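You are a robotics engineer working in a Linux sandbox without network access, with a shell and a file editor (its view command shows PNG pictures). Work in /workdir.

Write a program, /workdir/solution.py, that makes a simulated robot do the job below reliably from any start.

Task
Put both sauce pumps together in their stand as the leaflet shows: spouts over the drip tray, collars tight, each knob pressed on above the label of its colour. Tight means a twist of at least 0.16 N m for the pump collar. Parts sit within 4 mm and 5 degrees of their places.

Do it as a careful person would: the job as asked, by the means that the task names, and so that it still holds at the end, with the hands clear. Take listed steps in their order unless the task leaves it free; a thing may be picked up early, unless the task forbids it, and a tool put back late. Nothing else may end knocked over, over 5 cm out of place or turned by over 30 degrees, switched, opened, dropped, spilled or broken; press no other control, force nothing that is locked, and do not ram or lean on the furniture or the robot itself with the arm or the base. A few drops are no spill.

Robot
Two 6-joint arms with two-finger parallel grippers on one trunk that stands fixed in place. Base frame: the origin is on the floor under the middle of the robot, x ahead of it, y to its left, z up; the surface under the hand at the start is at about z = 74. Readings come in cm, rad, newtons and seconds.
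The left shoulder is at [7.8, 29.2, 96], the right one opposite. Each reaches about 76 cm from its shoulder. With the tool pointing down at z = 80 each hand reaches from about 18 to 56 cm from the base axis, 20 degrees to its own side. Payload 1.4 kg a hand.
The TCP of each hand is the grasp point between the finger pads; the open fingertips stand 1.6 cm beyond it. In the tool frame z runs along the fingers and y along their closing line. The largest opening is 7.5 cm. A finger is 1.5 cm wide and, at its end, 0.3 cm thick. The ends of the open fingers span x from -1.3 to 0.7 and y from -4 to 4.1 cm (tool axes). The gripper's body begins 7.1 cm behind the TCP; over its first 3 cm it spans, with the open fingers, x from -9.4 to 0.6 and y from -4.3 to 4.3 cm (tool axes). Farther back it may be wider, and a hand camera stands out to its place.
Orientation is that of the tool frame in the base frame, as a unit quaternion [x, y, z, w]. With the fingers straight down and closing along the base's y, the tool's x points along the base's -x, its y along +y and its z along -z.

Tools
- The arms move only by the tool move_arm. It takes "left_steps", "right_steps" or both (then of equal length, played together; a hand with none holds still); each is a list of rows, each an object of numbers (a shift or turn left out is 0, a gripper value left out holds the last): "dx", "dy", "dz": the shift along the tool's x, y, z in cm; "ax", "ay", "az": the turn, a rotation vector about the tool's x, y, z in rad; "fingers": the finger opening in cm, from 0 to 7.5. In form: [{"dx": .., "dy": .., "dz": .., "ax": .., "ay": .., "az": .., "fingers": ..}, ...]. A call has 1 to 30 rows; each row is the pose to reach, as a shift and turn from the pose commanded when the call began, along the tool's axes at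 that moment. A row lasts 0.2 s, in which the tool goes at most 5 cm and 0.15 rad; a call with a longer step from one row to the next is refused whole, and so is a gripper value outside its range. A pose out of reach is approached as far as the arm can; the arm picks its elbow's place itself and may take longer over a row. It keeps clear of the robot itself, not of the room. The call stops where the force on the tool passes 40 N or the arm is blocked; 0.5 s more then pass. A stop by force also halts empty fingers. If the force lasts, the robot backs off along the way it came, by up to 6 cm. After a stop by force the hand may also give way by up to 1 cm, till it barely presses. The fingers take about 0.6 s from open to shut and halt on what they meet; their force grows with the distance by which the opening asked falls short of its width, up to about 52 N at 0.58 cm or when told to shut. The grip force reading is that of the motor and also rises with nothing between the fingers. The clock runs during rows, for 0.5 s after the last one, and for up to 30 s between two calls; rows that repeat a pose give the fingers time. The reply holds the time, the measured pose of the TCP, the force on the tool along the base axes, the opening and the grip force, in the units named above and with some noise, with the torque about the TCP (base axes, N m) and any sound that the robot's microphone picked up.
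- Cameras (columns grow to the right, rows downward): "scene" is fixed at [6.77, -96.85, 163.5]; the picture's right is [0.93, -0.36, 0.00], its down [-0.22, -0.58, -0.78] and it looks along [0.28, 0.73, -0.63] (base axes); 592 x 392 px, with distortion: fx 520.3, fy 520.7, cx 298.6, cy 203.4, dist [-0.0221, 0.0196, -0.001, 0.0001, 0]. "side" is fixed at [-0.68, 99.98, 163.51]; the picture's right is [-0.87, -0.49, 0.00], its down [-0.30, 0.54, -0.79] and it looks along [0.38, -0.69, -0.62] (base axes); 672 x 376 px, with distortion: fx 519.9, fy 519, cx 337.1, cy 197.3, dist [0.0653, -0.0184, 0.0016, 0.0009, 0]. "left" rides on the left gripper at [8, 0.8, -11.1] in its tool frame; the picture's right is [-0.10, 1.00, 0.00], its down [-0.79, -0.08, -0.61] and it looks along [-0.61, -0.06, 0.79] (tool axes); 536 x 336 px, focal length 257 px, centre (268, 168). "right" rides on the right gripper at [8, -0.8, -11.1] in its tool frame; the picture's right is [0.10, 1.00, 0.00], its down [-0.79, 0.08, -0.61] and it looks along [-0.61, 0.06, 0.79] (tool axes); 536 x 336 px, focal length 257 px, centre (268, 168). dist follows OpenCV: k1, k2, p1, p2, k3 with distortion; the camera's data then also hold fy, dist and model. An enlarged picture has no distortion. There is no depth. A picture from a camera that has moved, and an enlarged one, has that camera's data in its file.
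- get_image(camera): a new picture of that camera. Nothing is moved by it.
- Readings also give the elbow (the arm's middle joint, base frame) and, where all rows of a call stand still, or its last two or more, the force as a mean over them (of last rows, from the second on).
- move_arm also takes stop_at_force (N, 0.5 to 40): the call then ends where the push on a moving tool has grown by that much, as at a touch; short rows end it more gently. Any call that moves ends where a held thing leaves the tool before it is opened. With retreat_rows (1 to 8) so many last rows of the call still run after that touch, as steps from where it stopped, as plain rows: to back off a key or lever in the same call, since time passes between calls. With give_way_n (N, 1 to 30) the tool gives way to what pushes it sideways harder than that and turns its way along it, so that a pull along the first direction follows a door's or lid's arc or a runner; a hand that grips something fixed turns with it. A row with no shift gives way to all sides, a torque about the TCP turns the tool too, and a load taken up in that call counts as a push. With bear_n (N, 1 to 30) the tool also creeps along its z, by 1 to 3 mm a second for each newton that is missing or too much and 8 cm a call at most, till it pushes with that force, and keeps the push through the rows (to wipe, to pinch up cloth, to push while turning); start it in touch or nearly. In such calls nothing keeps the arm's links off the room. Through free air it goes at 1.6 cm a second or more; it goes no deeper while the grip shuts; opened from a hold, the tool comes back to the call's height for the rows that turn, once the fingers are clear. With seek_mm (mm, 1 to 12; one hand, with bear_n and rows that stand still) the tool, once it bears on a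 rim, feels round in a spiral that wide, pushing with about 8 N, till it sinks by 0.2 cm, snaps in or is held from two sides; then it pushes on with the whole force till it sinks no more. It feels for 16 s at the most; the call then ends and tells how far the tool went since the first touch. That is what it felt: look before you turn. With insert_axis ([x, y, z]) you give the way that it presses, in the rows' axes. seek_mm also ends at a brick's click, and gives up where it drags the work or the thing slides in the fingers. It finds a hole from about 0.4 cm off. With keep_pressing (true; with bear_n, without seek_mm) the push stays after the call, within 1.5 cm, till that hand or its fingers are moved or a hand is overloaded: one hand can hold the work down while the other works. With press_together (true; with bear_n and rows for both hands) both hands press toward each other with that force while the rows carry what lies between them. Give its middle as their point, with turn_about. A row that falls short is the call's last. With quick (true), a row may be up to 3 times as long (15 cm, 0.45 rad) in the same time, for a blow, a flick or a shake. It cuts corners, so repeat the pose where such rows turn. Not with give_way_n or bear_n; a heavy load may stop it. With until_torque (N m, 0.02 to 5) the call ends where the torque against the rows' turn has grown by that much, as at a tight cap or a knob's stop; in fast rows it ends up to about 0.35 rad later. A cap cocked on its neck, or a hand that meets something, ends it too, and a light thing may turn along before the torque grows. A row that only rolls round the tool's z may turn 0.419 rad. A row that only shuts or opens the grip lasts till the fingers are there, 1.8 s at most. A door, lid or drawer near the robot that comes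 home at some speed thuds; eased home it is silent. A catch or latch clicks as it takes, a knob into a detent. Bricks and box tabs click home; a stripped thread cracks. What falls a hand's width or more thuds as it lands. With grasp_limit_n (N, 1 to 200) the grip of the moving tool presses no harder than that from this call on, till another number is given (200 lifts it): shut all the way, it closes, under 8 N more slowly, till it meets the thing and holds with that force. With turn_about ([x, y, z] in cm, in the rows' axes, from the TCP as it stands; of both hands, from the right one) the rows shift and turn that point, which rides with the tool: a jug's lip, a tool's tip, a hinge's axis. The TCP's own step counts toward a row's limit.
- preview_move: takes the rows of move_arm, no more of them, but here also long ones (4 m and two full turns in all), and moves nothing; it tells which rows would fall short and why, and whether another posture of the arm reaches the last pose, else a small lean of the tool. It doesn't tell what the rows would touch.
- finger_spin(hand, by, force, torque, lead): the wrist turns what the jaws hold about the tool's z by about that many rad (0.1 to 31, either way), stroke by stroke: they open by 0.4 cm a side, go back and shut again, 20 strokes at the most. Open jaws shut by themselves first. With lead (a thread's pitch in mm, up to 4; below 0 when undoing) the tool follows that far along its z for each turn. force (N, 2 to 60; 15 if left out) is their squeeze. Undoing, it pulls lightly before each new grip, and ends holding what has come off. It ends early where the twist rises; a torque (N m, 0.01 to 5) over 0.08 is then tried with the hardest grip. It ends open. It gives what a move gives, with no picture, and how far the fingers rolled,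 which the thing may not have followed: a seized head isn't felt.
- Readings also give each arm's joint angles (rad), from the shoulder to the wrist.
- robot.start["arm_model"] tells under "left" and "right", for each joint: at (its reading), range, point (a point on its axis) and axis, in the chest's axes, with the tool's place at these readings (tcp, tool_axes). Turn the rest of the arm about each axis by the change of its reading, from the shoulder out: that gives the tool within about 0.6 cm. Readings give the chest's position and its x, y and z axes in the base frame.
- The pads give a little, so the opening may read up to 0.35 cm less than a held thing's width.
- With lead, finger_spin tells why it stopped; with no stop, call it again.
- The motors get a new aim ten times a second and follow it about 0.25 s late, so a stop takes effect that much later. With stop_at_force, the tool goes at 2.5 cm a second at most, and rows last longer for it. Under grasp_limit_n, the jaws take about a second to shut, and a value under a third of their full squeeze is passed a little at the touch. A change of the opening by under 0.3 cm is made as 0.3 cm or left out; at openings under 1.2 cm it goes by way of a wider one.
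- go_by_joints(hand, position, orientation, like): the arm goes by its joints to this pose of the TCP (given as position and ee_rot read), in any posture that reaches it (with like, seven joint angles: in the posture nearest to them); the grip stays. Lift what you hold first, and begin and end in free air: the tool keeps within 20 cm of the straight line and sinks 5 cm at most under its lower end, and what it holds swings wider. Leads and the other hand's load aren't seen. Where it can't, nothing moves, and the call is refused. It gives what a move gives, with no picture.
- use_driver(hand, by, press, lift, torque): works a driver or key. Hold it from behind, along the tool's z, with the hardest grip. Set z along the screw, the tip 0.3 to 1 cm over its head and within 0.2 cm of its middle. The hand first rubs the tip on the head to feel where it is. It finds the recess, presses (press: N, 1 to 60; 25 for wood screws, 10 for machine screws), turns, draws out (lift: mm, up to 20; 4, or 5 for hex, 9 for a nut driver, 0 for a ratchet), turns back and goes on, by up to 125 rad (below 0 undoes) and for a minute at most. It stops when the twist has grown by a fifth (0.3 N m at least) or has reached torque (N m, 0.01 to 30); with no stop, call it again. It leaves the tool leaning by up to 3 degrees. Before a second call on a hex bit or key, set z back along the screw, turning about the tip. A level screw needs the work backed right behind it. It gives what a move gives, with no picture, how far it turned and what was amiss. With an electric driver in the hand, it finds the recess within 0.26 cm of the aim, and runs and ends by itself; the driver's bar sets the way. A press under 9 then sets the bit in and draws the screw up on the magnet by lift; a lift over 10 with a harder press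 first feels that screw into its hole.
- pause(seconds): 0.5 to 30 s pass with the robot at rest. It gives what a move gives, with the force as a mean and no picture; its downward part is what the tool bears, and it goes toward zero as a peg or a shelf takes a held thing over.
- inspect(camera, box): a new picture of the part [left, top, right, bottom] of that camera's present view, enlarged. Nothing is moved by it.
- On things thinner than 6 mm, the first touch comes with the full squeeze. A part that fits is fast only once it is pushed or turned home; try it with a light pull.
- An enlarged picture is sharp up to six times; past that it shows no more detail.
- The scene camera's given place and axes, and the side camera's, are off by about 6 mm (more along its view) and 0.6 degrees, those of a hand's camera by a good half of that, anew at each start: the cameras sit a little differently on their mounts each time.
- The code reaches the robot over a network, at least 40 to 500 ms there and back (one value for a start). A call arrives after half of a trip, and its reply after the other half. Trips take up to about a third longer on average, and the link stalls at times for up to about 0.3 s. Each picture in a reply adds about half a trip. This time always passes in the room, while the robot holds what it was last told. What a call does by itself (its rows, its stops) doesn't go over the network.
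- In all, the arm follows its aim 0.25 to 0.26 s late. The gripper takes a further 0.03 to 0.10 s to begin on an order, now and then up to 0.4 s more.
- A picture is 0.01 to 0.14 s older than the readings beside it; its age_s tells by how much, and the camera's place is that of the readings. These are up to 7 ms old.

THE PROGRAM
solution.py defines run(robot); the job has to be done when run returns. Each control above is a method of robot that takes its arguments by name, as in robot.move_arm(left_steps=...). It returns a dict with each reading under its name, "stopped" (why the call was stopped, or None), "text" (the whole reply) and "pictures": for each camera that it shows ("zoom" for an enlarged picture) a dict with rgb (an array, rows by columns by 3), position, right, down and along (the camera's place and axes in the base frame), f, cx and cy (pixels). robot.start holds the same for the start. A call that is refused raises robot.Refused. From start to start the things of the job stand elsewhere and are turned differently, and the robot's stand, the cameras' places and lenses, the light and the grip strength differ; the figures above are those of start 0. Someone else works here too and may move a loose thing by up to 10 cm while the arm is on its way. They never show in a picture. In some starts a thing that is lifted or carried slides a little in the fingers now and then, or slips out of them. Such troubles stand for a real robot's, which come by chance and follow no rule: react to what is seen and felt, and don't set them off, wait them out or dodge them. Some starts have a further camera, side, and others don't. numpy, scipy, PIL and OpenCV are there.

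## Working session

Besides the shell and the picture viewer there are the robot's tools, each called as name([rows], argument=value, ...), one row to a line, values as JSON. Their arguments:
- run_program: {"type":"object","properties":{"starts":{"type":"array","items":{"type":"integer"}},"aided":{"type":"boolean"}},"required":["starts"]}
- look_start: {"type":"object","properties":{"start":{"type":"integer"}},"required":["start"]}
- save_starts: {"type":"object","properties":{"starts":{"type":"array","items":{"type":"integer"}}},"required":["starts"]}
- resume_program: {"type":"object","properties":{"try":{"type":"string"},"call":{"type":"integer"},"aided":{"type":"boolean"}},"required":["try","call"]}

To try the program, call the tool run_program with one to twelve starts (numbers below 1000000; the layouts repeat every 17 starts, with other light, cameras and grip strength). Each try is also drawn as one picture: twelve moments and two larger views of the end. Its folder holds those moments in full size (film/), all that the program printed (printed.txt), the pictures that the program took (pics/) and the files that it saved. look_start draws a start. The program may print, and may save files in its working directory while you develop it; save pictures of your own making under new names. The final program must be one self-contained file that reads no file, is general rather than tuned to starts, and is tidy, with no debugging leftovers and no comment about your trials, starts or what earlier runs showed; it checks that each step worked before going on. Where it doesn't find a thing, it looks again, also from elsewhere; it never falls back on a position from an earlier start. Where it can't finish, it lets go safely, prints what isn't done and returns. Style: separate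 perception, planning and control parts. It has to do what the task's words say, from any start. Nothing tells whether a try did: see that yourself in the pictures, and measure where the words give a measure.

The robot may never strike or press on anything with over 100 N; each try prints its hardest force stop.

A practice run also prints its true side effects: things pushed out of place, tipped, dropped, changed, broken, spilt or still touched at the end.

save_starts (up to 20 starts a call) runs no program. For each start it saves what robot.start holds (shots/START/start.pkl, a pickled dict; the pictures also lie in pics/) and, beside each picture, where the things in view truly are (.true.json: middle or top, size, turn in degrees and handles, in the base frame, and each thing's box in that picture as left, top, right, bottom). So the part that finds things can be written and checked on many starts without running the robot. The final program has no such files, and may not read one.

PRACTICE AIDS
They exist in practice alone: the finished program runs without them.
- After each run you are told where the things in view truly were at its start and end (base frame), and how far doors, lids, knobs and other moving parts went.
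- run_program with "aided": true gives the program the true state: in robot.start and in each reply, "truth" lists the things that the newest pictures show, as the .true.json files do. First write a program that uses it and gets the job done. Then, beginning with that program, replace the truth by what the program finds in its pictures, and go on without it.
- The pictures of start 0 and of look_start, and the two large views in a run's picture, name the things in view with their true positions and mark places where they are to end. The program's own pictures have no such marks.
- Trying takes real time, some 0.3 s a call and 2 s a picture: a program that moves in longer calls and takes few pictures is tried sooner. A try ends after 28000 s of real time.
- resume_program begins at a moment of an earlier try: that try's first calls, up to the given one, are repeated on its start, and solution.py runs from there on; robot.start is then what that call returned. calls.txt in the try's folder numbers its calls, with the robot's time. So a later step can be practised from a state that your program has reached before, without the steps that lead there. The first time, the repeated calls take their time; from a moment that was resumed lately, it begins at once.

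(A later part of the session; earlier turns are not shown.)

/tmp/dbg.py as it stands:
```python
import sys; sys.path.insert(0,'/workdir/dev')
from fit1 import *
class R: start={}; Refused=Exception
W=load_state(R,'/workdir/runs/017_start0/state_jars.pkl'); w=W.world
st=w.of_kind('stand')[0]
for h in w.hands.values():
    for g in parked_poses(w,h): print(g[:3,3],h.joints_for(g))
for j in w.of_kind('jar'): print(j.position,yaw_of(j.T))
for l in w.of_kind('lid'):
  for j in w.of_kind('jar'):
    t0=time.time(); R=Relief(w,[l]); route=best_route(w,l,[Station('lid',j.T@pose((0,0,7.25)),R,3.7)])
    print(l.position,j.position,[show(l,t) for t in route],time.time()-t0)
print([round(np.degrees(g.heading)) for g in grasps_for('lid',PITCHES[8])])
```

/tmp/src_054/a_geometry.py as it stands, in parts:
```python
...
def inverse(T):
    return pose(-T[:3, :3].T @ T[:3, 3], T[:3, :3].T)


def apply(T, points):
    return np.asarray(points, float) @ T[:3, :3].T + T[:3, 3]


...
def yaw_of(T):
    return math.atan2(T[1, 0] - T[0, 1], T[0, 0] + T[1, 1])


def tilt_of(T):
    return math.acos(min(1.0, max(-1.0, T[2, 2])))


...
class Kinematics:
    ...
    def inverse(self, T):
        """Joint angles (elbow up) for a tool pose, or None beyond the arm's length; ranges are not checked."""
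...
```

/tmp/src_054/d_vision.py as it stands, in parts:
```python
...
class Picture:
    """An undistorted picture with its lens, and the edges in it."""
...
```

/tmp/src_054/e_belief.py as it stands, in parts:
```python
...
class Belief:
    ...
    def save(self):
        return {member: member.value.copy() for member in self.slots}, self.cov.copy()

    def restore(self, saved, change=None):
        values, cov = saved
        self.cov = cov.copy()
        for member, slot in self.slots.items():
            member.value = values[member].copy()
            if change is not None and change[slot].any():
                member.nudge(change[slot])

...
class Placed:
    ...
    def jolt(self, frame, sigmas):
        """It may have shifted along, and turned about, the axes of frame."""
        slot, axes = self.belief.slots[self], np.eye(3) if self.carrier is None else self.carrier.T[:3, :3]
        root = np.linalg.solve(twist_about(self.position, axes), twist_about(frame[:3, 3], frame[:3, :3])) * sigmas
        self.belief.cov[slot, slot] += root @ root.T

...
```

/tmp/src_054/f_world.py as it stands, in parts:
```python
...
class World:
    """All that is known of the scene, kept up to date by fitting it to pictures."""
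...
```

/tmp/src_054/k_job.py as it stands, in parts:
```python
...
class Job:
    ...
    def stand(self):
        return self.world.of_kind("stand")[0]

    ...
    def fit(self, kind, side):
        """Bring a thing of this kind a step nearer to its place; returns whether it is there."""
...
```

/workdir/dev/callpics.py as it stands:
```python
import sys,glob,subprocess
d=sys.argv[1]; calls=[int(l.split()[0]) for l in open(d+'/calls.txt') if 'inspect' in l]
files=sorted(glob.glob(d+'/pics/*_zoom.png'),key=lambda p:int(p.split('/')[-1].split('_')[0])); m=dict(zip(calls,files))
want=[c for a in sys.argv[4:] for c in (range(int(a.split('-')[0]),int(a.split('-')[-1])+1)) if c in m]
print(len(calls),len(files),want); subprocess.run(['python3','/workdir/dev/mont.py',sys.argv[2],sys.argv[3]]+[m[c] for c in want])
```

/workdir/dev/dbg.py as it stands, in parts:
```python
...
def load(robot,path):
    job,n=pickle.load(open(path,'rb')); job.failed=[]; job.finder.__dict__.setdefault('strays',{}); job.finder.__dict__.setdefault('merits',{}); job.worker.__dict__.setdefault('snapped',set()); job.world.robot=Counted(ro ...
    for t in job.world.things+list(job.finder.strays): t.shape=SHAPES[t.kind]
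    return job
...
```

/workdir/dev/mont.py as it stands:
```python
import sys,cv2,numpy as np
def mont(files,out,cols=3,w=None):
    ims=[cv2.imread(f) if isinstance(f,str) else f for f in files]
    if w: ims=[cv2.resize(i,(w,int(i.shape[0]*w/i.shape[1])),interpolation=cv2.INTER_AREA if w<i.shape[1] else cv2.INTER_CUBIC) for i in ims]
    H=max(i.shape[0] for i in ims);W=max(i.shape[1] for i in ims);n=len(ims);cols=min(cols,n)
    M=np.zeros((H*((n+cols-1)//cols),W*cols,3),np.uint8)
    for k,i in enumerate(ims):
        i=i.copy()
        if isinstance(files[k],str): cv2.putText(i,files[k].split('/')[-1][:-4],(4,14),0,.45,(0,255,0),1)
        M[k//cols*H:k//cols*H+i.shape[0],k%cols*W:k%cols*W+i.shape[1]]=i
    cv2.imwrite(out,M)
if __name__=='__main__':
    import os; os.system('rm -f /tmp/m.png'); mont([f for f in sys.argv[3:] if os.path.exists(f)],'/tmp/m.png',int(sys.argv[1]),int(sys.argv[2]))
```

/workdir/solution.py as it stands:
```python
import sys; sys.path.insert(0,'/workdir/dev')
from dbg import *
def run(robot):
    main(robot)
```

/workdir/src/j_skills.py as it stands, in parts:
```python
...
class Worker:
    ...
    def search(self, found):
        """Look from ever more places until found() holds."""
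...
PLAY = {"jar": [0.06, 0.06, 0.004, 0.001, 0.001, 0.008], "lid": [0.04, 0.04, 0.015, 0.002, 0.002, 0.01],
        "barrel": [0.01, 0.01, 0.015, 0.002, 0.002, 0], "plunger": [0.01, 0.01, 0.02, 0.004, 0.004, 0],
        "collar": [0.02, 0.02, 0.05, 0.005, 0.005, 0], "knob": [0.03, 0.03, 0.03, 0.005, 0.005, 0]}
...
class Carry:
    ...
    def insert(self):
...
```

```bash
cd /workdir && cp dev/fallback_058.py solution.py && grep -E "astray|centred|CHECK|sweep" runs/060_start191/log.txt | cut -c1-120; python3 dev/callpics.py runs/059_start191 4 400 1507-1510 1512-1515 1517-1520 1522-1525 1533-1536 1542-1545 1547-1550
```

```text
[517]    sweep left [ 42.  20. -40.]
[644]    astray 0.13 -5.2 [-0.09 -0.1   0.  ]
[656]    centred [4.2, 2.0, 1.4, 1.1, 1.1]
[661]    astray 0.21 -0.3 [-0.21 -0.04  0.  ]
[672]    centred [2.3, 1.4, 1.1, 1.2, 1.2]
[677]    astray 0.23 -0.2 [-0.22 -0.05  0.  ]
[683]    centred [2.4, 0.6]
[688]    astray 0.2 -0.3 [-0.2  -0.04  0.  ]
[695]    centred [2.0, 1.8, 0.7]
[743]    sweep right [46. 40.  0.]
[903]    astray 0.12 -5.2 [-0.06 -0.1   0.  ]
[911]    centred [4.3, 0.5]
[916]    astray 0.04 -0.2 [-0.03  0.02  0.  ]
[1054]    sweep left [ 38.  10. -50.]
[1054] CHECK 1 [ 0.2 -0. ] [array([-0.06,  5.24,  0.41]), array([-0.21,  5.28,  7.73]), array([0.96, 5.32, 1.62]), array
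[1054]    astray 0.2 -0.0 [-0.2  -0.02  0.  ]
[1060]    astray 0.2 -0.0 [-0.19 -0.03  0.  ]
[1070]    centred [3.5, 1.4, 1.2, 0.7, 0.4]
[1075]    astray 0.18 -0.3 [-0.14 -0.1   0.  ]
[1086]    centred [2.1, 1.1, 1.7, 1.3, 1.4]
[1091]    astray 0.24 -0.4 [-0.23 -0.07  0.  ]
[1100]    centred [2.4, 0.9, 0.6]
[1105]    astray 0.2 -0.2 [-0.19 -0.07  0.  ]
[1113]    centred [2.0, 1.1, 1.3, 0.3]
[1128]    sweep right [ 54.  30. -20.]
[1128] CHECK -1 [ 0.09 -0.  ] [array([ 0.01, -5.33,  0.38]), array([ 0.07, -5.26,  7.73]), array([ 1.22, -5.26,  1.63]),
[1128]    astray 0.09 -0.2 [0.08 0.04 0.  ]
693 693 [1507, 1508, 1509, 1510, 1512, 1513, 1514, 1515, 1517, 1518, 1519, 1520, 1522, 1523, 1524, 1525, 1533, 1534, 1535, 1536, 1542, 1543, 1544, 1545, 1547, 1548, 1549, 1550]
```

View /tmp/m.png

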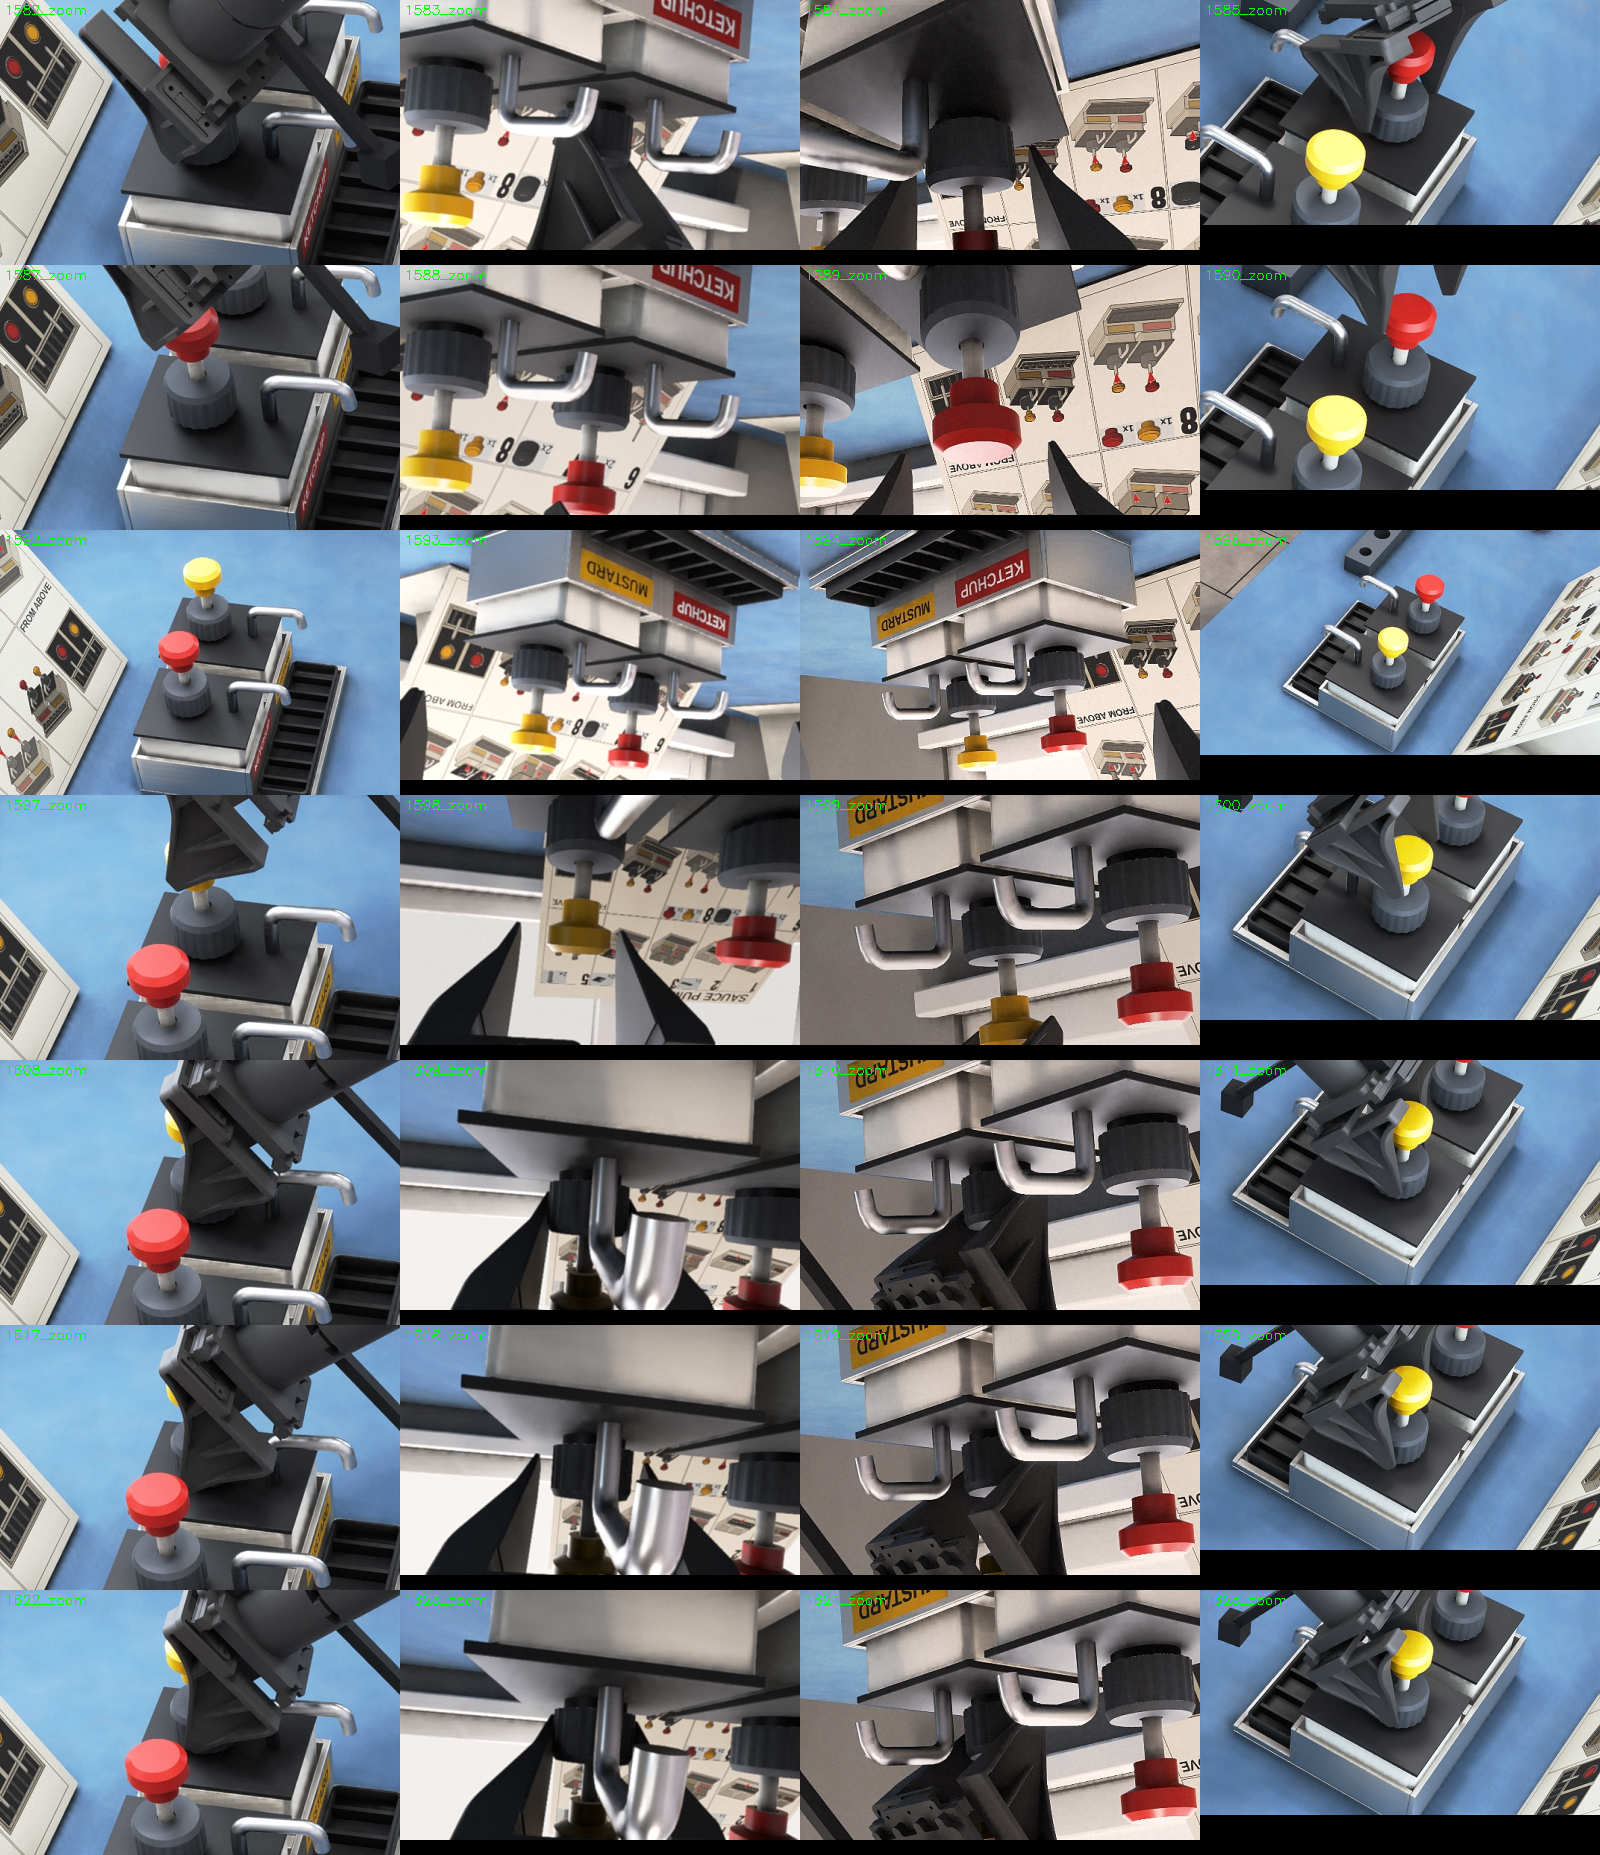

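```bash
cd /workdir && python3 - <<'EOF'
import re,glob,numpy as np
seqs=[]
for f in sorted(glob.glob('runs/0[456]*/log.txt')):
    cur=None
    for l in open(f):
        m=re.search(r'sweep (\w+) \[([^\]]*)\]',l)
        if m: cur=dict(f=f[5:17],hand=m.group(1),sw=[float(x) for x in m.group(2).split()],a=[],check=False); seqs.append(cur)
        if 'CHECK' in l and cur: cur['check']=True
        m=re.search(r'\[(\d+)\]\s+astray (\S+) (\S+) \[([^\]]*)\]',l)
        if m and cur is not None:
            v=[float(x) for x in m.group(4).split()][:2]+[float(m.group(3))]
            cur['a'].append(v)
seqs=[s for s in seqs if s['a']]
import collections
for chk in (False,True):
    S=[s for s in seqs if s['check']==chk]
    print('check',chk,len(S),collections.Counter(len(s['a']) for s in S))
    last=np.array([np.hypot(*s['a'][-1][:2]) for s in S]); print(' last',np.percentile(last,[50,75,90,97,100]).round(2))
n=0
for s in seqs:
    if len(s['a'])>=4+s['check']:
        n+=1
        if n<45: print(s['f'],'C' if s['check'] else ' ',s['hand'][0],int(s['sw'][0]),int((s['sw'][1]+s['sw'][2])/2),' '.join('(%.2f %.2f %.0f)'%tuple(a) for a in s['a'][s['check']:]))
EOF
```

```text
check False 68 Counter({2: 60, 3: 5, 4: 3})
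 last [0.09 0.11 0.13 0.14 0.2 ]
check True 68 Counter({1: 53, 3: 10, 4: 3, 2: 1, 5: 1})
 last [0.09 0.11 0.13 0.14 0.2 ]
048_start137   l 26 -15 (-0.02 -0.15 -5) (-0.05 0.28 1) (-0.07 0.16 0) (-0.09 0.01 0)
048_start138   l 26 -20 (-0.07 -0.10 -5) (-0.18 -0.13 -1) (-0.16 0.07 0) (-0.07 -0.02 -0)
060_start191   l 42 -10 (-0.09 -0.10 -5) (-0.21 -0.04 -0) (-0.22 -0.05 -0) (-0.20 -0.04 -0)
060_start191 C l 38 -20 (-0.19 -0.03 -0) (-0.14 -0.10 -0) (-0.23 -0.07 -0) (-0.19 -0.07 -0)
```

```bash
cd /workdir && ls runs/060_start191/state* | tail -2; cat runs/059_start191/pics/1582_zoom.json | tr -d '\n ' | cut -c1-500; echo; sed -n '/^class Picture/,/def pixels/p' src/d_vision.py
```

```text
runs/060_start191/state_1001_knob1.pkl
runs/060_start191/state_1049_knob-1.pkl
{"position":[35.28,75.24,158.81],"right":[-0.9843,-0.1767,0.0],"down":[-0.1387,0.7727,-0.6195],"along":[0.1094,-0.6097,-0.785],"f":2312.4,"cx":661.2,"cy":431.4,"age_s":0.021}

class Picture:
    """An undistorted picture with its lens, and the edges in it."""

    def __init__(self, data):
        self.rgb = np.asarray(data["rgb"])
        self.f = float(data["f"])
        self.centre = np.array([data["cx"] - 0.5, data["cy"] - 0.5])
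        self.size = np.array(self.rgb.shape[1::-1])
        u, _, vt = np.linalg.svd(np.column_stack([data["right"], data["down"], data["along"]]))
        self.stated = pose(data["position"], u @ vt)
        self.smooth = cv2.GaussianBlur(self.rgb.astype(np.float32), (0, 0), 0.8)
        dx, dy = (cv2.Sobel(self.smooth, cv2.CV_32F, *order, scale=1 / 8) for order in ((1, 0), (0, 1)))
        self.tensor = [(a * b).mean(2) for a, b in ((dx, dx), (dx, dy), (dy, dy))]
        self.grain = 0.6 + 1.5 * float(np.sqrt(np.percentile((self.tensor[0] + self.tensor[2])[::3, ::3], 30)))
        self.maps = {}

    def pixels(self, local):
```

```bash
mkdir -p /tmp/an && cd /tmp/an && cat > a.py <<'EOF'
import sys,glob,json; sys.path.insert(0,'/workdir/dev')
from dbg import *
World.note=lambda *a:None
class Rb: start={}; Refused=Exception
job=load(Rb(),'/workdir/runs/060_start191/state_1049_knob-1.pkl'); w=job.world
d='/workdir/runs/059_start191'
calls=[int(l.split()[0]) for l in open(d+'/calls.txt') if 'inspect' in l]
files=sorted(glob.glob(d+'/pics/*_zoom.png'),key=lambda p:int(p.split('/')[-1].split('_')[0])); m=dict(zip(calls,files))
def pic(c):
    data=json.load(open(m[c][:-3]+'json')); data['rgb']=cv2.imread(m[c])[...,::-1].copy(); return Picture(data)
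saved=w.belief.save()
firsts=[c for c in calls if c>int(sys.argv[1]) and c-1 not in m and all(c+k in m for k in range(4)) and c+4 not in m]
for c in firsts:
    w.belief.restore(saved)
    views={w.cameras['scene']:pic(c),w.cameras['side']:pic(c+3)}
    parts=[job.fitted[k,s] for s in (1,-1) for k in ('jar','lid','collar')]
    for p in parts: p.jolt(p.T,4*np.array(PLAY[p.kind])*(p.kind!='collar'))
    sup=w.fit(views,parts+[job.stand],20)
    out=[]
    for s in (1,-1):
        lid=job.fitted['lid',s]; o=inverse(job.stand.T)@lid.T
        out+=[apply(o,(NECK_X,0,0))-[NECK_X,s*BAY_Y,7.7],'%5.1f'%np.degrees(yaw_of(o)),'t%.1f'%np.degrees(tilt_of(o)),'s%.2f'%sup.get(lid,0)]
    print(c,*out)
EOF
timeout 300 python3 a.py 1200 | cut -c1-140
```

```text
1214 [-0.17  0.06  0.03]  -0.1 t0.1 s0.73 [ 0.06 -0.09  0.05]  -1.2 t0.1 s0.28
1239 [-0.16  0.06  0.04]  -0.2 t0.1 s0.71 [ 0.1  -0.11  0.03]  -4.8 t0.2 s0.65
1247 [-0.16  0.06  0.03]  -0.3 t0.3 s0.77 [ 0.27 -0.34  0.03]  -1.7 t0.1 s0.66
1256 [-0.16  0.06  0.04]  -0.1 t0.1 s0.77 [ 0.23 -0.28  0.04]  -0.1 t0.2 s0.63
1261 [-0.16  0.07  0.02]  -0.3 t0.3 s0.77 [ 0.26 -0.33  0.03]  -0.4 t0.1 s0.64
1270 [-0.16  0.07  0.02]  -0.2 t0.3 s0.78 [ 0.24 -0.34  0.03]  -0.4 t0.1 s0.63
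1278 [-0.17  0.06  0.03]  -0.1 t0.2 s0.80 [ 0.23 -0.11  0.02]   1.2 t0.2 s0.40
1287 [-0.15  0.06  0.04]  -0.4 t0.3 s0.78 [ 0.27 -0.41  0.04]  -0.6 t0.1 s0.63
1292 [-0.17  0.07  0.02]  -0.1 t0.2 s0.79 [ 0.26 -0.42  0.03]  -0.6 t0.1 s0.65
1301 [-0.16  0.07  0.02]  -0.3 t0.3 s0.80 [ 0.28 -0.39  0.03]  -0.5 t0.1 s0.65
1306 [-0.17  0.07  0.02]  -0.1 t0.1 s0.81 [ 0.29 -0.4   0.03]  -0.5 t0.1 s0.74
1329 [-0.21 -0.02  0.02]  -0.0 t0.1 s0.00 [ 0.28 -0.36  0.02]  -0.3 t0.1 s0.95
1339 [-0.21 -0.02  0.02]  -0.0 t0.1 s0.00 [ 0.3  -0.37  0.02]  -0.4 t0.1 s0.90
1359 [-0.17  0.05  0.02]  -0.2 t0.2 s0.77 [ 0.3  -0.4   0.04]  -0.5 t0.2 s0.78
1364 [-0.16  0.04  0.03]  -0.2 t0.2 s0.78 [ 0.31 -0.41  0.04]  -0.4 t0.1 s0.72
1377 [-0.2   0.05  0.05]  -0.2 t0.2 s0.79 [0.27 0.11 0.01]   0.8 t0.8 s0.29
1386 [-0.28  0.08  0.03]  -0.1 t0.2 s0.78 [ 0.28 -0.33  0.03]   0.1 t0.1 s0.62
1410 [-0.27  0.09  0.03]  -0.2 t0.2 s0.84 [ 0.29 -0.4   0.03]  -0.6 t0.1 s0.82
1415 [-0.27  0.09  0.03]  -0.0 t0.2 s0.80 [ 0.29 -0.41  0.03]  -0.6 t0.1 s0.83
1429 [-0.28  0.1   0.01]   0.1 t0.2 s0.87 [ 0.33 -0.39  0.02]  -0.5 t0.1 s0.80
1443 [-0.28  0.09  0.02]   0.1 t0.2 s0.86 [ 0.37 -0.4   0.03]  -0.5 t0.1 s0.82
1448 [-0.27  0.07  0.02]  -0.2 t0.3 s0.86 [ 0.37 -0.41  0.03]  -0.5 t0.1 s0.78
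1453 [-0.28  0.07  0.03]  -0.1 t0.2 s0.71 [0.18 0.1  0.05]   1.5 t0.0 s0.30
1460 [-0.33 -0.11  0.04]  -0.6 t0.2 s0.70 [0.28 0.18 0.02]   4.1 t0.0 s0.38
1469 [-0.17 -0.09  0.03]   0.1 t0.1 s0.68 [ 0.37 -0.41  0.03]  -0.4 t0.1 s0.70
1474 [-0.16 -0.09  0.04]   0.0 t0.2 s0.68 [ 0.37 -0.41  0.04]  -0.4 t0.1 s0.70
1480 [-0.18 -0.08  0.04]  -0.2 t0.1 s0.67 [ 0.26 -0.29 -0.07]  -2.5 t0.6 s0.34
1485 [-0.17 -0.08  0.04]  -0.2 t0.1 s0.67 [ 0.39 -0.42  0.05]  -0.6 t0.3 s0.71
1491 [-0.15 -0.07  0.04]  -0.1 t0.1 s0.66 [0.25 0.17 0.03]   2.0 t0.4 s0.37
1498 [-0.14 -0.07  0.05]  -0.1 t0.1 s0.67 [ 0.38 -0.42  0.04]  -0.5 t0.1 s0.71
1507 [-0.16 -0.01  0.03]  -0.1 t0.2 s0.65 [ 0.37 -0.41  0.03]  -0.4 t0.1 s0.70
1512 [-0.15 -0.01  0.04]  -0.1 t0.2 s0.76 [0.14 0.07 0.04]   1.0 t0.2 s0.30
1517 [-0.15 -0.    0.03]   0.0 t0.2 s0.86 [ 0.37 -0.42  0.03]  -0.4 t0.1 s0.78
1522 [-0.16  0.02  0.03]  -0.3 t0.3 s0.78 [ 0.37 -0.4   0.03]  -0.6 t0.1 s0.74
1533 [-0.16  0.02  0.02]  -0.3 t0.4 s0.80 [ 0.38 -0.45  0.03]  -0.1 t0.1 s0.68
1542 [-0.15  0.    0.04]  -0.4 t0.4 s0.77 [ 0.26 -0.33  0.  ]   0.6 t0.3 s0.48
1547 [-0.16  0.02  0.02]  -0.3 t0.4 s0.80 [ 0.27 -0.45  0.03]  -0.1 t0.1 s0.66
1556 [-0.16  0.01  0.03]  -0.1 t0.2 s0.80 [ 0.15 -0.42  0.03]  -0.5 t0.1 s0.62
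1564 [-0.17  0.02  0.02]  -0.0 t0.1 s0.80 [ 0.15 -0.45  0.02]  -0.1 t0.1 s0.66
1573 [-0.16  0.02  0.02]  -0.0 t0.1 s0.78 [ 0.15 -0.41  0.03]  -0.6 t0.1 s0.65
1578 [-0.15  0.02  0.02]  -0.3 t0.4 s0.81 [ 0.16 -0.42  0.03]  -0.5 t0.1 s0.66
1587 [-0.15  0.    0.04]  -0.3 t0.3 s0.78 [ 0.18 -0.41  0.04]  -0.5 t0.1 s0.64
1592 [-0.16  0.01  0.04]  -0.1 t0.1 s0.79 [ 0.19 -0.42  0.04]  -0.5 t0.1 s0.71
```

```bash
cd /workdir; ls; wc -l src/*.py solution.py; cmp solution.py dev/fallback_058.py && echo same; cat src/k_job.py
```

```text
dev
pics
runs
shots
solution.py
src
start0
   179 src/a_geometry.py
   205 src/b_shapes.py
   132 src/c_parts.py
   147 src/d_vision.py
   237 src/e_belief.py
   267 src/f_world.py
   342 src/g_search.py
   577 src/h_planning.py
   181 src/i_control.py
   511 src/j_skills.py
   213 src/k_job.py
  2939 solution.py
  5930 total
same
from j_skills import *  # build:drop

# ---------------------------------------------------------------- the job


class Stuck(Trouble):
    """Another try would not help."""


SETBACKS = (Trouble, ArithmeticError, ValueError, cv2.error)


class Job:
    """The leaflet's steps, each tried until it is seen to have worked."""

    KINDS = ("jar", "lid", "barrel", "plunger", "collar", "knob")
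    TRIES = 10

    def __init__(self, robot):
        self.world = World(robot)
        self.worker = Worker(self.world)
        self.finder = self.worker.finder
        self.fitted, self.carry, self.failed = {}, None, []
        self.open_steps = ["the drip tray"] + [f"the {kind}s" for kind in self.KINDS]

    @property
    def stand(self):
        return self.world.of_kind("stand")[0]

    def loose(self, *kinds):
        return [thing for thing in self.world.of_kind(*kinds or SUPPORTS) if thing not in self.fitted.values()]

    def do(self):
        self.persist(self.explore)
        self.checkpoint("explored")  # build:drop
        self.steps()

    def checkpoint(self, name):  # build:drop
        pass  # build:drop

    def steps(self):
        self.persist(self.clear_out)
        for kind in ("tray",) + self.KINDS:
            near = 1 if sum(thing.position[1] - self.stand.position[1] for thing in self.loose(kind)) > 0 else -1
            for side in (0,) if kind == "tray" else (-near, near):
                if (kind, side) not in self.fitted:
                    self.persist(self.fit, kind, side)
                    if kind == "collar":
                        self.checkpoint(f"placed{side}")  # build:drop
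                        self.persist(self.tighten, side)
                    self.checkpoint(f"{kind}{side}")  # build:drop
            self.open_steps = [step for step in self.open_steps if kind not in step]
        for side in HANDS.values():
            self.persist(self.check, side)
        self.worker.park_all()

    def persist(self, step, *arguments):
        """Repeat a step until it reports success, putting things right in between."""
        reason, self.failed = "a step did not work", []
        for _ in range(self.TRIES):
            try:
                if step(*arguments):
                    return
            except Stuck:
                raise
            except SETBACKS as trouble:
                reason = str(trouble)
                print(f"Setback: {reason}.")
                self.worker.log("TROUBLE", reason, "" if isinstance(trouble, Trouble) else __import__("traceback").format_exc())  # build:drop
                self.recover(trouble)
        raise Trouble(reason)

    def recover(self, trouble):
        """Get the hands empty and clear, and note what has to be found again."""
        carry, self.carry = self.carry, None
        lost = trouble.thing if isinstance(trouble, Lost) else None
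        if carry is not None and in_hand(carry.thing):
            lost = carry.thing
            if carry.holds():
                with contextlib.suppress(*SETBACKS):
                    carry.put_aside()
        if lost is not None:
            self.finder.lose(lost, *[carry.socket.seat()] if carry is not None and lost is carry.thing else [])
        for arm in self.worker.arms.values():
            arm.withdraw()

    def explore(self):
        self.worker.explore()
        if "stand" in self.finder.missing() or not self.finder.labels_read():
            raise Stuck("the stand and its labels were not found")
        return True

    def find_all(self, *kinds):
        """Search for whatever has strayed, and for missing things of these kinds."""
        for _ in range(2):
            self.worker.search(lambda: not self.finder.strays and not set(kinds) & set(self.finder.missing()))
        for stray in self.finder.strays:
            raise Stuck(f"a {stray.kind} has got lost")

    def clear_out(self):
        """Bring out a thing that the pumps would shut in; returns whether no more can be done about those."""
        self.find_all()
        for thing in self.loose("lid", "barrel", "collar", "knob"):
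            action = len(self.failed) < 3 and gets_shut_in(self.world, thing) and self.plan(thing)
            if action:
                action()
                return False
        return True

    def choose(self, kind, side, seat):
        """The loose thing for this side: a knob by its colour, else one that is there already, or lies that way."""
        self.find_all(kind)
        things = self.loose(kind)
        if kind == "knob":
            match = lambda thing, side: thing.colour @ unit(self.finder.labels[side])
            things = [thing for thing in things if match(thing, side) > match(thing, -side)]
        if not things:
            raise Stuck(f"a {kind} was not found")
        return max(things, key=lambda thing: side * thing.position[1] + 200 * (gap(thing.T, seat)[0] < 3))

    def move(self, thing, transfer):
        self.worker.log("MOVE", thing, transfer)  # build:drop
        self.carry = Carry(self.worker, thing, transfer)
        try:
            self.carry.run()
        except Trouble as trouble:
            self.failed += [] if isinstance(trouble, Lost) else [transfer]
            raise
        if transfer.socket.support is not None and not self.is_home(thing, transfer.socket):
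            self.failed.append(transfer)
            raise Lost(thing) if len(self.failed) > 2 else Trouble(f"the {thing.kind} does not sit right")

    def plan(self, thing, sockets=None, waiting=()):
        """The next action towards getting the thing into one of the sockets or, with none, out of the way; or None.

        It is to move what is in the way, or the thing itself, or to draw it nearer, or to move a neighbour that hinders.
        """
        world, others = self.world, [other for other in self.loose() if other is not thing and other not in waiting]
        set_aside = lambda other: self.plan(other, None, [thing, *waiting]) if len(waiting) < 2 else None
        routes = functools.partial(best_route, world, thing, sockets) if sockets else functools.partial(way_aside, world, thing)
        for other in others if sockets else ():
            if stands_under(other, sockets[0]):
                return set_aside(other)
        for transfer in routes(failed=self.failed):
            return functools.partial(self.move, thing, transfer)
        pull = best_pull(world, thing)
        if pull is not None:
            return functools.partial(self.worker.draw_nearer, thing, pull)
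        nearness = lambda other: min(gap(other.T, T)[0] for T in [thing.T] + [socket.seat() for socket in sockets or ()])
        near = [other for other in sorted(others, key=nearness)[:4] if nearness(other) < 25]
        helps = lambda without: routes(without) or best_pull(world, thing, without)
        if not near or not helps(near):
            return None
        return next(filter(None, map(set_aside, [other for other in near if helps([other])] or near)), None)

    def is_home(self, thing, socket):
        if thing.kind == "knob":
            return socket.support in self.worker.snapped and gap(thing.T, socket.seat())[0] < 1
        return socket.holds(thing)

    def fit(self, kind, side):
        """Bring a thing of this kind a step nearer to its place; returns whether it is there."""
        support = self.fitted.get((SUPPORTS[kind], side), self.stand)
        sockets = sockets_for(kind, side, support)
        thing = self.choose(kind, side, sockets[0].seat())
        is_home = lambda: thing in self.world.things and any(self.is_home(thing, socket) for socket in sockets)
        if not is_home():
            action = self.plan(thing, sockets) or self.worker.look_again(self.loose()) or self.plan(thing, sockets)
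            if action is None:
                raise Stuck(f"no way was found to bring a {kind} to its place")
            action()
        if is_home():
            thing.hand_to(support)
            self.fitted[kind, side] = thing
        return (kind, side) in self.fitted

    def screwing(self, side):
        axis = lambda: apply(self.stand.T, (NECK_X, side * BAY_Y, 0))
        return Screwing(self.worker, self.fitted["collar", side], self.fitted["lid", side], axis)

    def tighten(self, side):
        self.screwing(side).tighten()
        return True

    def check(self, side):
        """Look at a finished pump, and straighten it if the last push has shifted it."""
        self.worker.park_all()
        parts = [self.fitted[kind, side] for kind in self.KINDS]
        self.worker.review(self.world.views(around(self.stand.T, 9, 3, 17)), parts + [self.stand])
        screwing = self.screwing(side)
        self.worker.log("CHECK", side, np.array(screwing.astray()), [(inverse(self.stand.T) @ p.T)[:3, 3] for p in parts])  # build:drop
        if not screwing.is_straight():
            screwing.approach()
            screwing.straighten()
        return True

    def give_up(self, trouble):
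        try:
            self.recover(trouble)
            self.worker.park_all()
        except SETBACKS as further:
            print(f"The hands could not be drawn back: {further}.")
        print(f"Stopped: {trouble}. Not done: {', '.join(self.open_steps) or 'the last check'}.")


def run(robot):
    job = Job(robot)
    try:
        job.do()
    except SETBACKS as trouble:
        job.give_up(trouble)
    else:
        print("Both pumps are put together.")
```

```bash
cd /workdir; grep -n "^class \|^    def \|^def " src/j_skills.py src/i_control.py src/e_belief.py src/f_world.py | cut -c1-170
```

```text
src/j_skills.py:7:class Lost(Trouble):
src/j_skills.py:10:    def __init__(self, thing):
src/j_skills.py:15:def around(frame, radius, low, high):
src/j_skills.py:19:class Worker:
src/j_skills.py:25:    def __init__(self, world):
src/j_skills.py:31:    def log(self, *what):  # build:drop
src/j_skills.py:34:    def park(self, hand, busy=()):
src/j_skills.py:47:    def other(self, hand):
src/j_skills.py:50:    def park_all(self):
src/j_skills.py:54:    def make_room(self, hand, *goals):
src/j_skills.py:57:    def survey_from_afar(self):
src/j_skills.py:62:    def visit(self, hand, views, until):
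src/j_skills.py:74:    def explore(self):
src/j_skills.py:86:    def search(self, found):
src/j_skills.py:101:    def look_again(self, things):
src/j_skills.py:107:    def review(self, views, things):
src/j_skills.py:114:    def locate(self, views, thing, frame, sigmas):
src/j_skills.py:123:    def find_again(self, thing):
src/j_skills.py:129:    def take_stock(self, things):
src/j_skills.py:137:    def hover(self, hand, thing, tool, rise, opening):
src/j_skills.py:147:    def draw_nearer(self, thing, pull):
src/j_skills.py:170:def heading_of(tool):
src/j_skills.py:174:class Carry:
src/j_skills.py:179:    def __init__(self, worker, thing, transfer):
src/j_skills.py:185:    def aim(self, socket, tool):
src/j_skills.py:188:    def run(self):
src/j_skills.py:198:    def rise(self, tool):
src/j_skills.py:202:    def take(self):
src/j_skills.py:221:    def holds(self):
src/j_skills.py:224:    def attach(self):
src/j_skills.py:239:    def look(self):
src/j_skills.py:248:    def tool(self, height, offset=np.eye(4)):
src/j_skills.py:255:    def off_seat(self):
src/j_skills.py:258:    def height(self):
src/j_skills.py:261:    def scene(self):
src/j_skills.py:267:    def line_up(self, height, offset=np.eye(4)):
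src/j_skills.py:273:    def bring(self):
src/j_skills.py:288:    def sink(self, offset):
src/j_skills.py:305:    def insert(self):
src/j_skills.py:317:    def press(self):
src/j_skills.py:325:    def let_go(self):
src/j_skills.py:331:    def check(self):
src/j_skills.py:346:    def rest(self, sigmas):
src/j_skills.py:352:    def put_aside(self):
src/j_skills.py:372:class Screwing:
src/j_skills.py:378:    def __init__(self, worker, collar, lid, axis):
src/j_skills.py:389:    def tool(self, heading, position=None):
src/j_skills.py:392:    def on_axis(self, turned=0.0):
src/j_skills.py:396:    def height(self):
src/j_skills.py:399:    def look(self, everyone=True):
src/j_skills.py:403:    def approach(self):
src/j_skills.py:410:    def leave(self):
src/j_skills.py:415:    def swing_to(self, heading):
src/j_skills.py:420:    def grip(self, heading, newtons):
src/j_skills.py:427:    def release(self):
src/j_skills.py:431:    def stroke(self, start, end, grip, push):
src/j_skills.py:442:    def withstands(self):
src/j_skills.py:455:    def tighten(self):
src/j_skills.py:475:    def stalled(self, heights):
src/j_skills.py:480:    def back_off(self):
src/j_skills.py:485:    def astray(self):
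src/j_skills.py:489:    def is_straight(self):
src/j_skills.py:494:    def straighten(self):
src/i_control.py:6:class Trouble(Exception):
src/i_control.py:10:class Arm:
src/i_control.py:22:    def __init__(self, world, hand):
src/i_control.py:27:    def send(self, commands, fingers=None, **options):
src/i_control.py:44:    def call(self, control, **arguments):
src/i_control.py:51:    def stay(self):
src/i_control.py:59:    def go(self, commands, fingers=None):
src/i_control.py:63:    def paced(self, path, speed):
src/i_control.py:73:    def offset_for(self, q, wrench, at):
src/i_control.py:78:    def shiver(self, commands, strength=1.0):
src/i_control.py:84:    def error(self, goal, point):
src/i_control.py:89:    def joints_for(self, goal):
src/i_control.py:95:    def travel(self, goal, held=None, fingers=None):
src/i_control.py:106:    def lean_towards(self, change):
src/i_control.py:109:    def glide(self, goal, speed=0.5, tremor=1.0, wrench=None, at=None):
src/i_control.py:119:    def bear(self, goal, newtons, at):
src/i_control.py:122:    def follow(self, poses):
src/i_control.py:126:    def sweep(self, poses, force):
src/i_control.py:134:    def push(self, at, newtons):
src/i_control.py:142:    def wrench(self, at):
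src/i_control.py:149:    def withdraw(self):
src/i_control.py:159:    def learn(self, goal, gain=0.5):
src/i_control.py:163:    def settle(self, goal, point=(0, 0, 0), within=0.08, rounds=6):
src/i_control.py:177:    def trace(self, *what):  # build:drop
src/i_control.py:180:    def set_fingers(self, opening, limit=200.0):
src/e_belief.py:6:def twist_about(origin, axes=np.eye(3)):
src/e_belief.py:12:def nudged(T, change):
src/e_belief.py:16:class Belief:
src/e_belief.py:22:    def __init__(self):
src/e_belief.py:26:    def add(self, member, sigmas):
src/e_belief.py:32:    def drop(self, member):
src/e_belief.py:38:    def loosen(self, member, sigmas):
src/e_belief.py:42:    def redefine(self, member, matrix):
src/e_belief.py:49:    def spread_over(self, member, block):
src/e_belief.py:54:    def save(self):
src/e_belief.py:57:    def restore(self, saved, change=None):
src/e_belief.py:65:    def measure(self, matrix, residual, sigmas):
src/e_belief.py:73:class Placed:
src/e_belief.py:76:    def __init__(self, belief, T, sigmas, carrier=None):
src/e_belief.py:81:    def T(self):
src/e_belief.py:85:    def position(self):
src/e_belief.py:88:    def nudge(self, change):
src/e_belief.py:91:    def twist(self):
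src/e_belief.py:97:    def jolt(self, frame, sigmas):
src/e_belief.py:103:    def motion_in(self, other, frame):
src/e_belief.py:108:    def doubt(self, other, frame):  # build:drop
src/e_belief.py:112:    def hand_to(self, carrier):
src/e_belief.py:122:class Alignment:
src/e_belief.py:128:    def __init__(self, belief, views, things, blockers):
src/e_belief.py:136:    def trace(self):
src/e_belief.py:142:    def move_to(self, change):
src/e_belief.py:148:    def samples(self, root):
src/e_belief.py:158:    def search(self, widest):
src/e_belief.py:184:    def distinct(ranked, scale, most=6):
src/e_belief.py:191:    def step(self, reach):
src/e_belief.py:213:    def share_met(self, things):
src/e_belief.py:218:    def run(self, widest=200.0):
src/e_belief.py:233:    def accept(self):
src/e_belief.py:236:    def reject(self):
src/f_world.py:10:class Hand:
src/f_world.py:20:    def __init__(self, belief, name, start):
src/f_world.py:27:    def read(self, reply):
src/f_world.py:39:    def error_terms(self, q):
src/f_world.py:42:    def base(self):
src/f_world.py:46:    def true_joints(self, q, terms):
src/f_world.py:49:    def pose_at(self, q):
src/f_world.py:52:    def joints_for(self, T):
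src/f_world.py:57:    def rough_joints(self, T):
src/f_world.py:62:    def solved(self):
src/f_world.py:71:    def T(self):
src/f_world.py:75:    def shape(self):
src/f_world.py:78:    def nudge(self, change):
src/f_world.py:81:    def twist(self):
src/f_world.py:85:    def links(self):
src/f_world.py:94:class Body:
src/f_world.py:95:    def __init__(self, shape, T):
src/f_world.py:99:class Thing(Placed):
src/f_world.py:100:    def __init__(self, belief, kind, T, sigmas):
src/f_world.py:104:    def points(self):
src/f_world.py:107:    def shows_yaw(self):
src/f_world.py:111:class Camera(Placed):
src/f_world.py:112:    def __init__(self, belief, name, data, hand=None):
src/f_world.py:122:    def frame(self, points=None, most=6.0):
src/f_world.py:137:class World:
src/f_world.py:140:    def __init__(self, robot):
src/f_world.py:147:    def read(self, reply):
src/f_world.py:151:    def add(self, kind, T, sigmas):
src/f_world.py:155:    def remove(self, thing, saved=None):
src/f_world.py:162:    def floor_at(self, point):
src/f_world.py:167:    def of_kind(self, *kinds):
src/f_world.py:170:    def is_taken(self, shape, T, besides=None):
src/f_world.py:177:    def blockers(self):
src/f_world.py:180:    def outlines(self, thing, T, views):
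src/f_world.py:186:    def share_in_sight(self, thing, views):
src/f_world.py:190:    def tell_apart(self, views, thing):
src/f_world.py:199:    def picture(self, camera, box):
src/f_world.py:206:    def views(self, points, cameras=None):
src/f_world.py:211:    def align(self, views, things, widest=200.0):
src/f_world.py:222:    def fit(self, views, things, widest=200.0):
src/f_world.py:226:    def refit(self, views, things, loosen, enough=0.68):
src/f_world.py:245:    def note(self, alignment, good):  # build:drop
src/f_world.py:248:    def find_fingers(self, hand):
src/f_world.py:259:class Rider:
src/f_world.py:262:    def __init__(self, shape, hand):
src/f_world.py:266:    def T(self):
```

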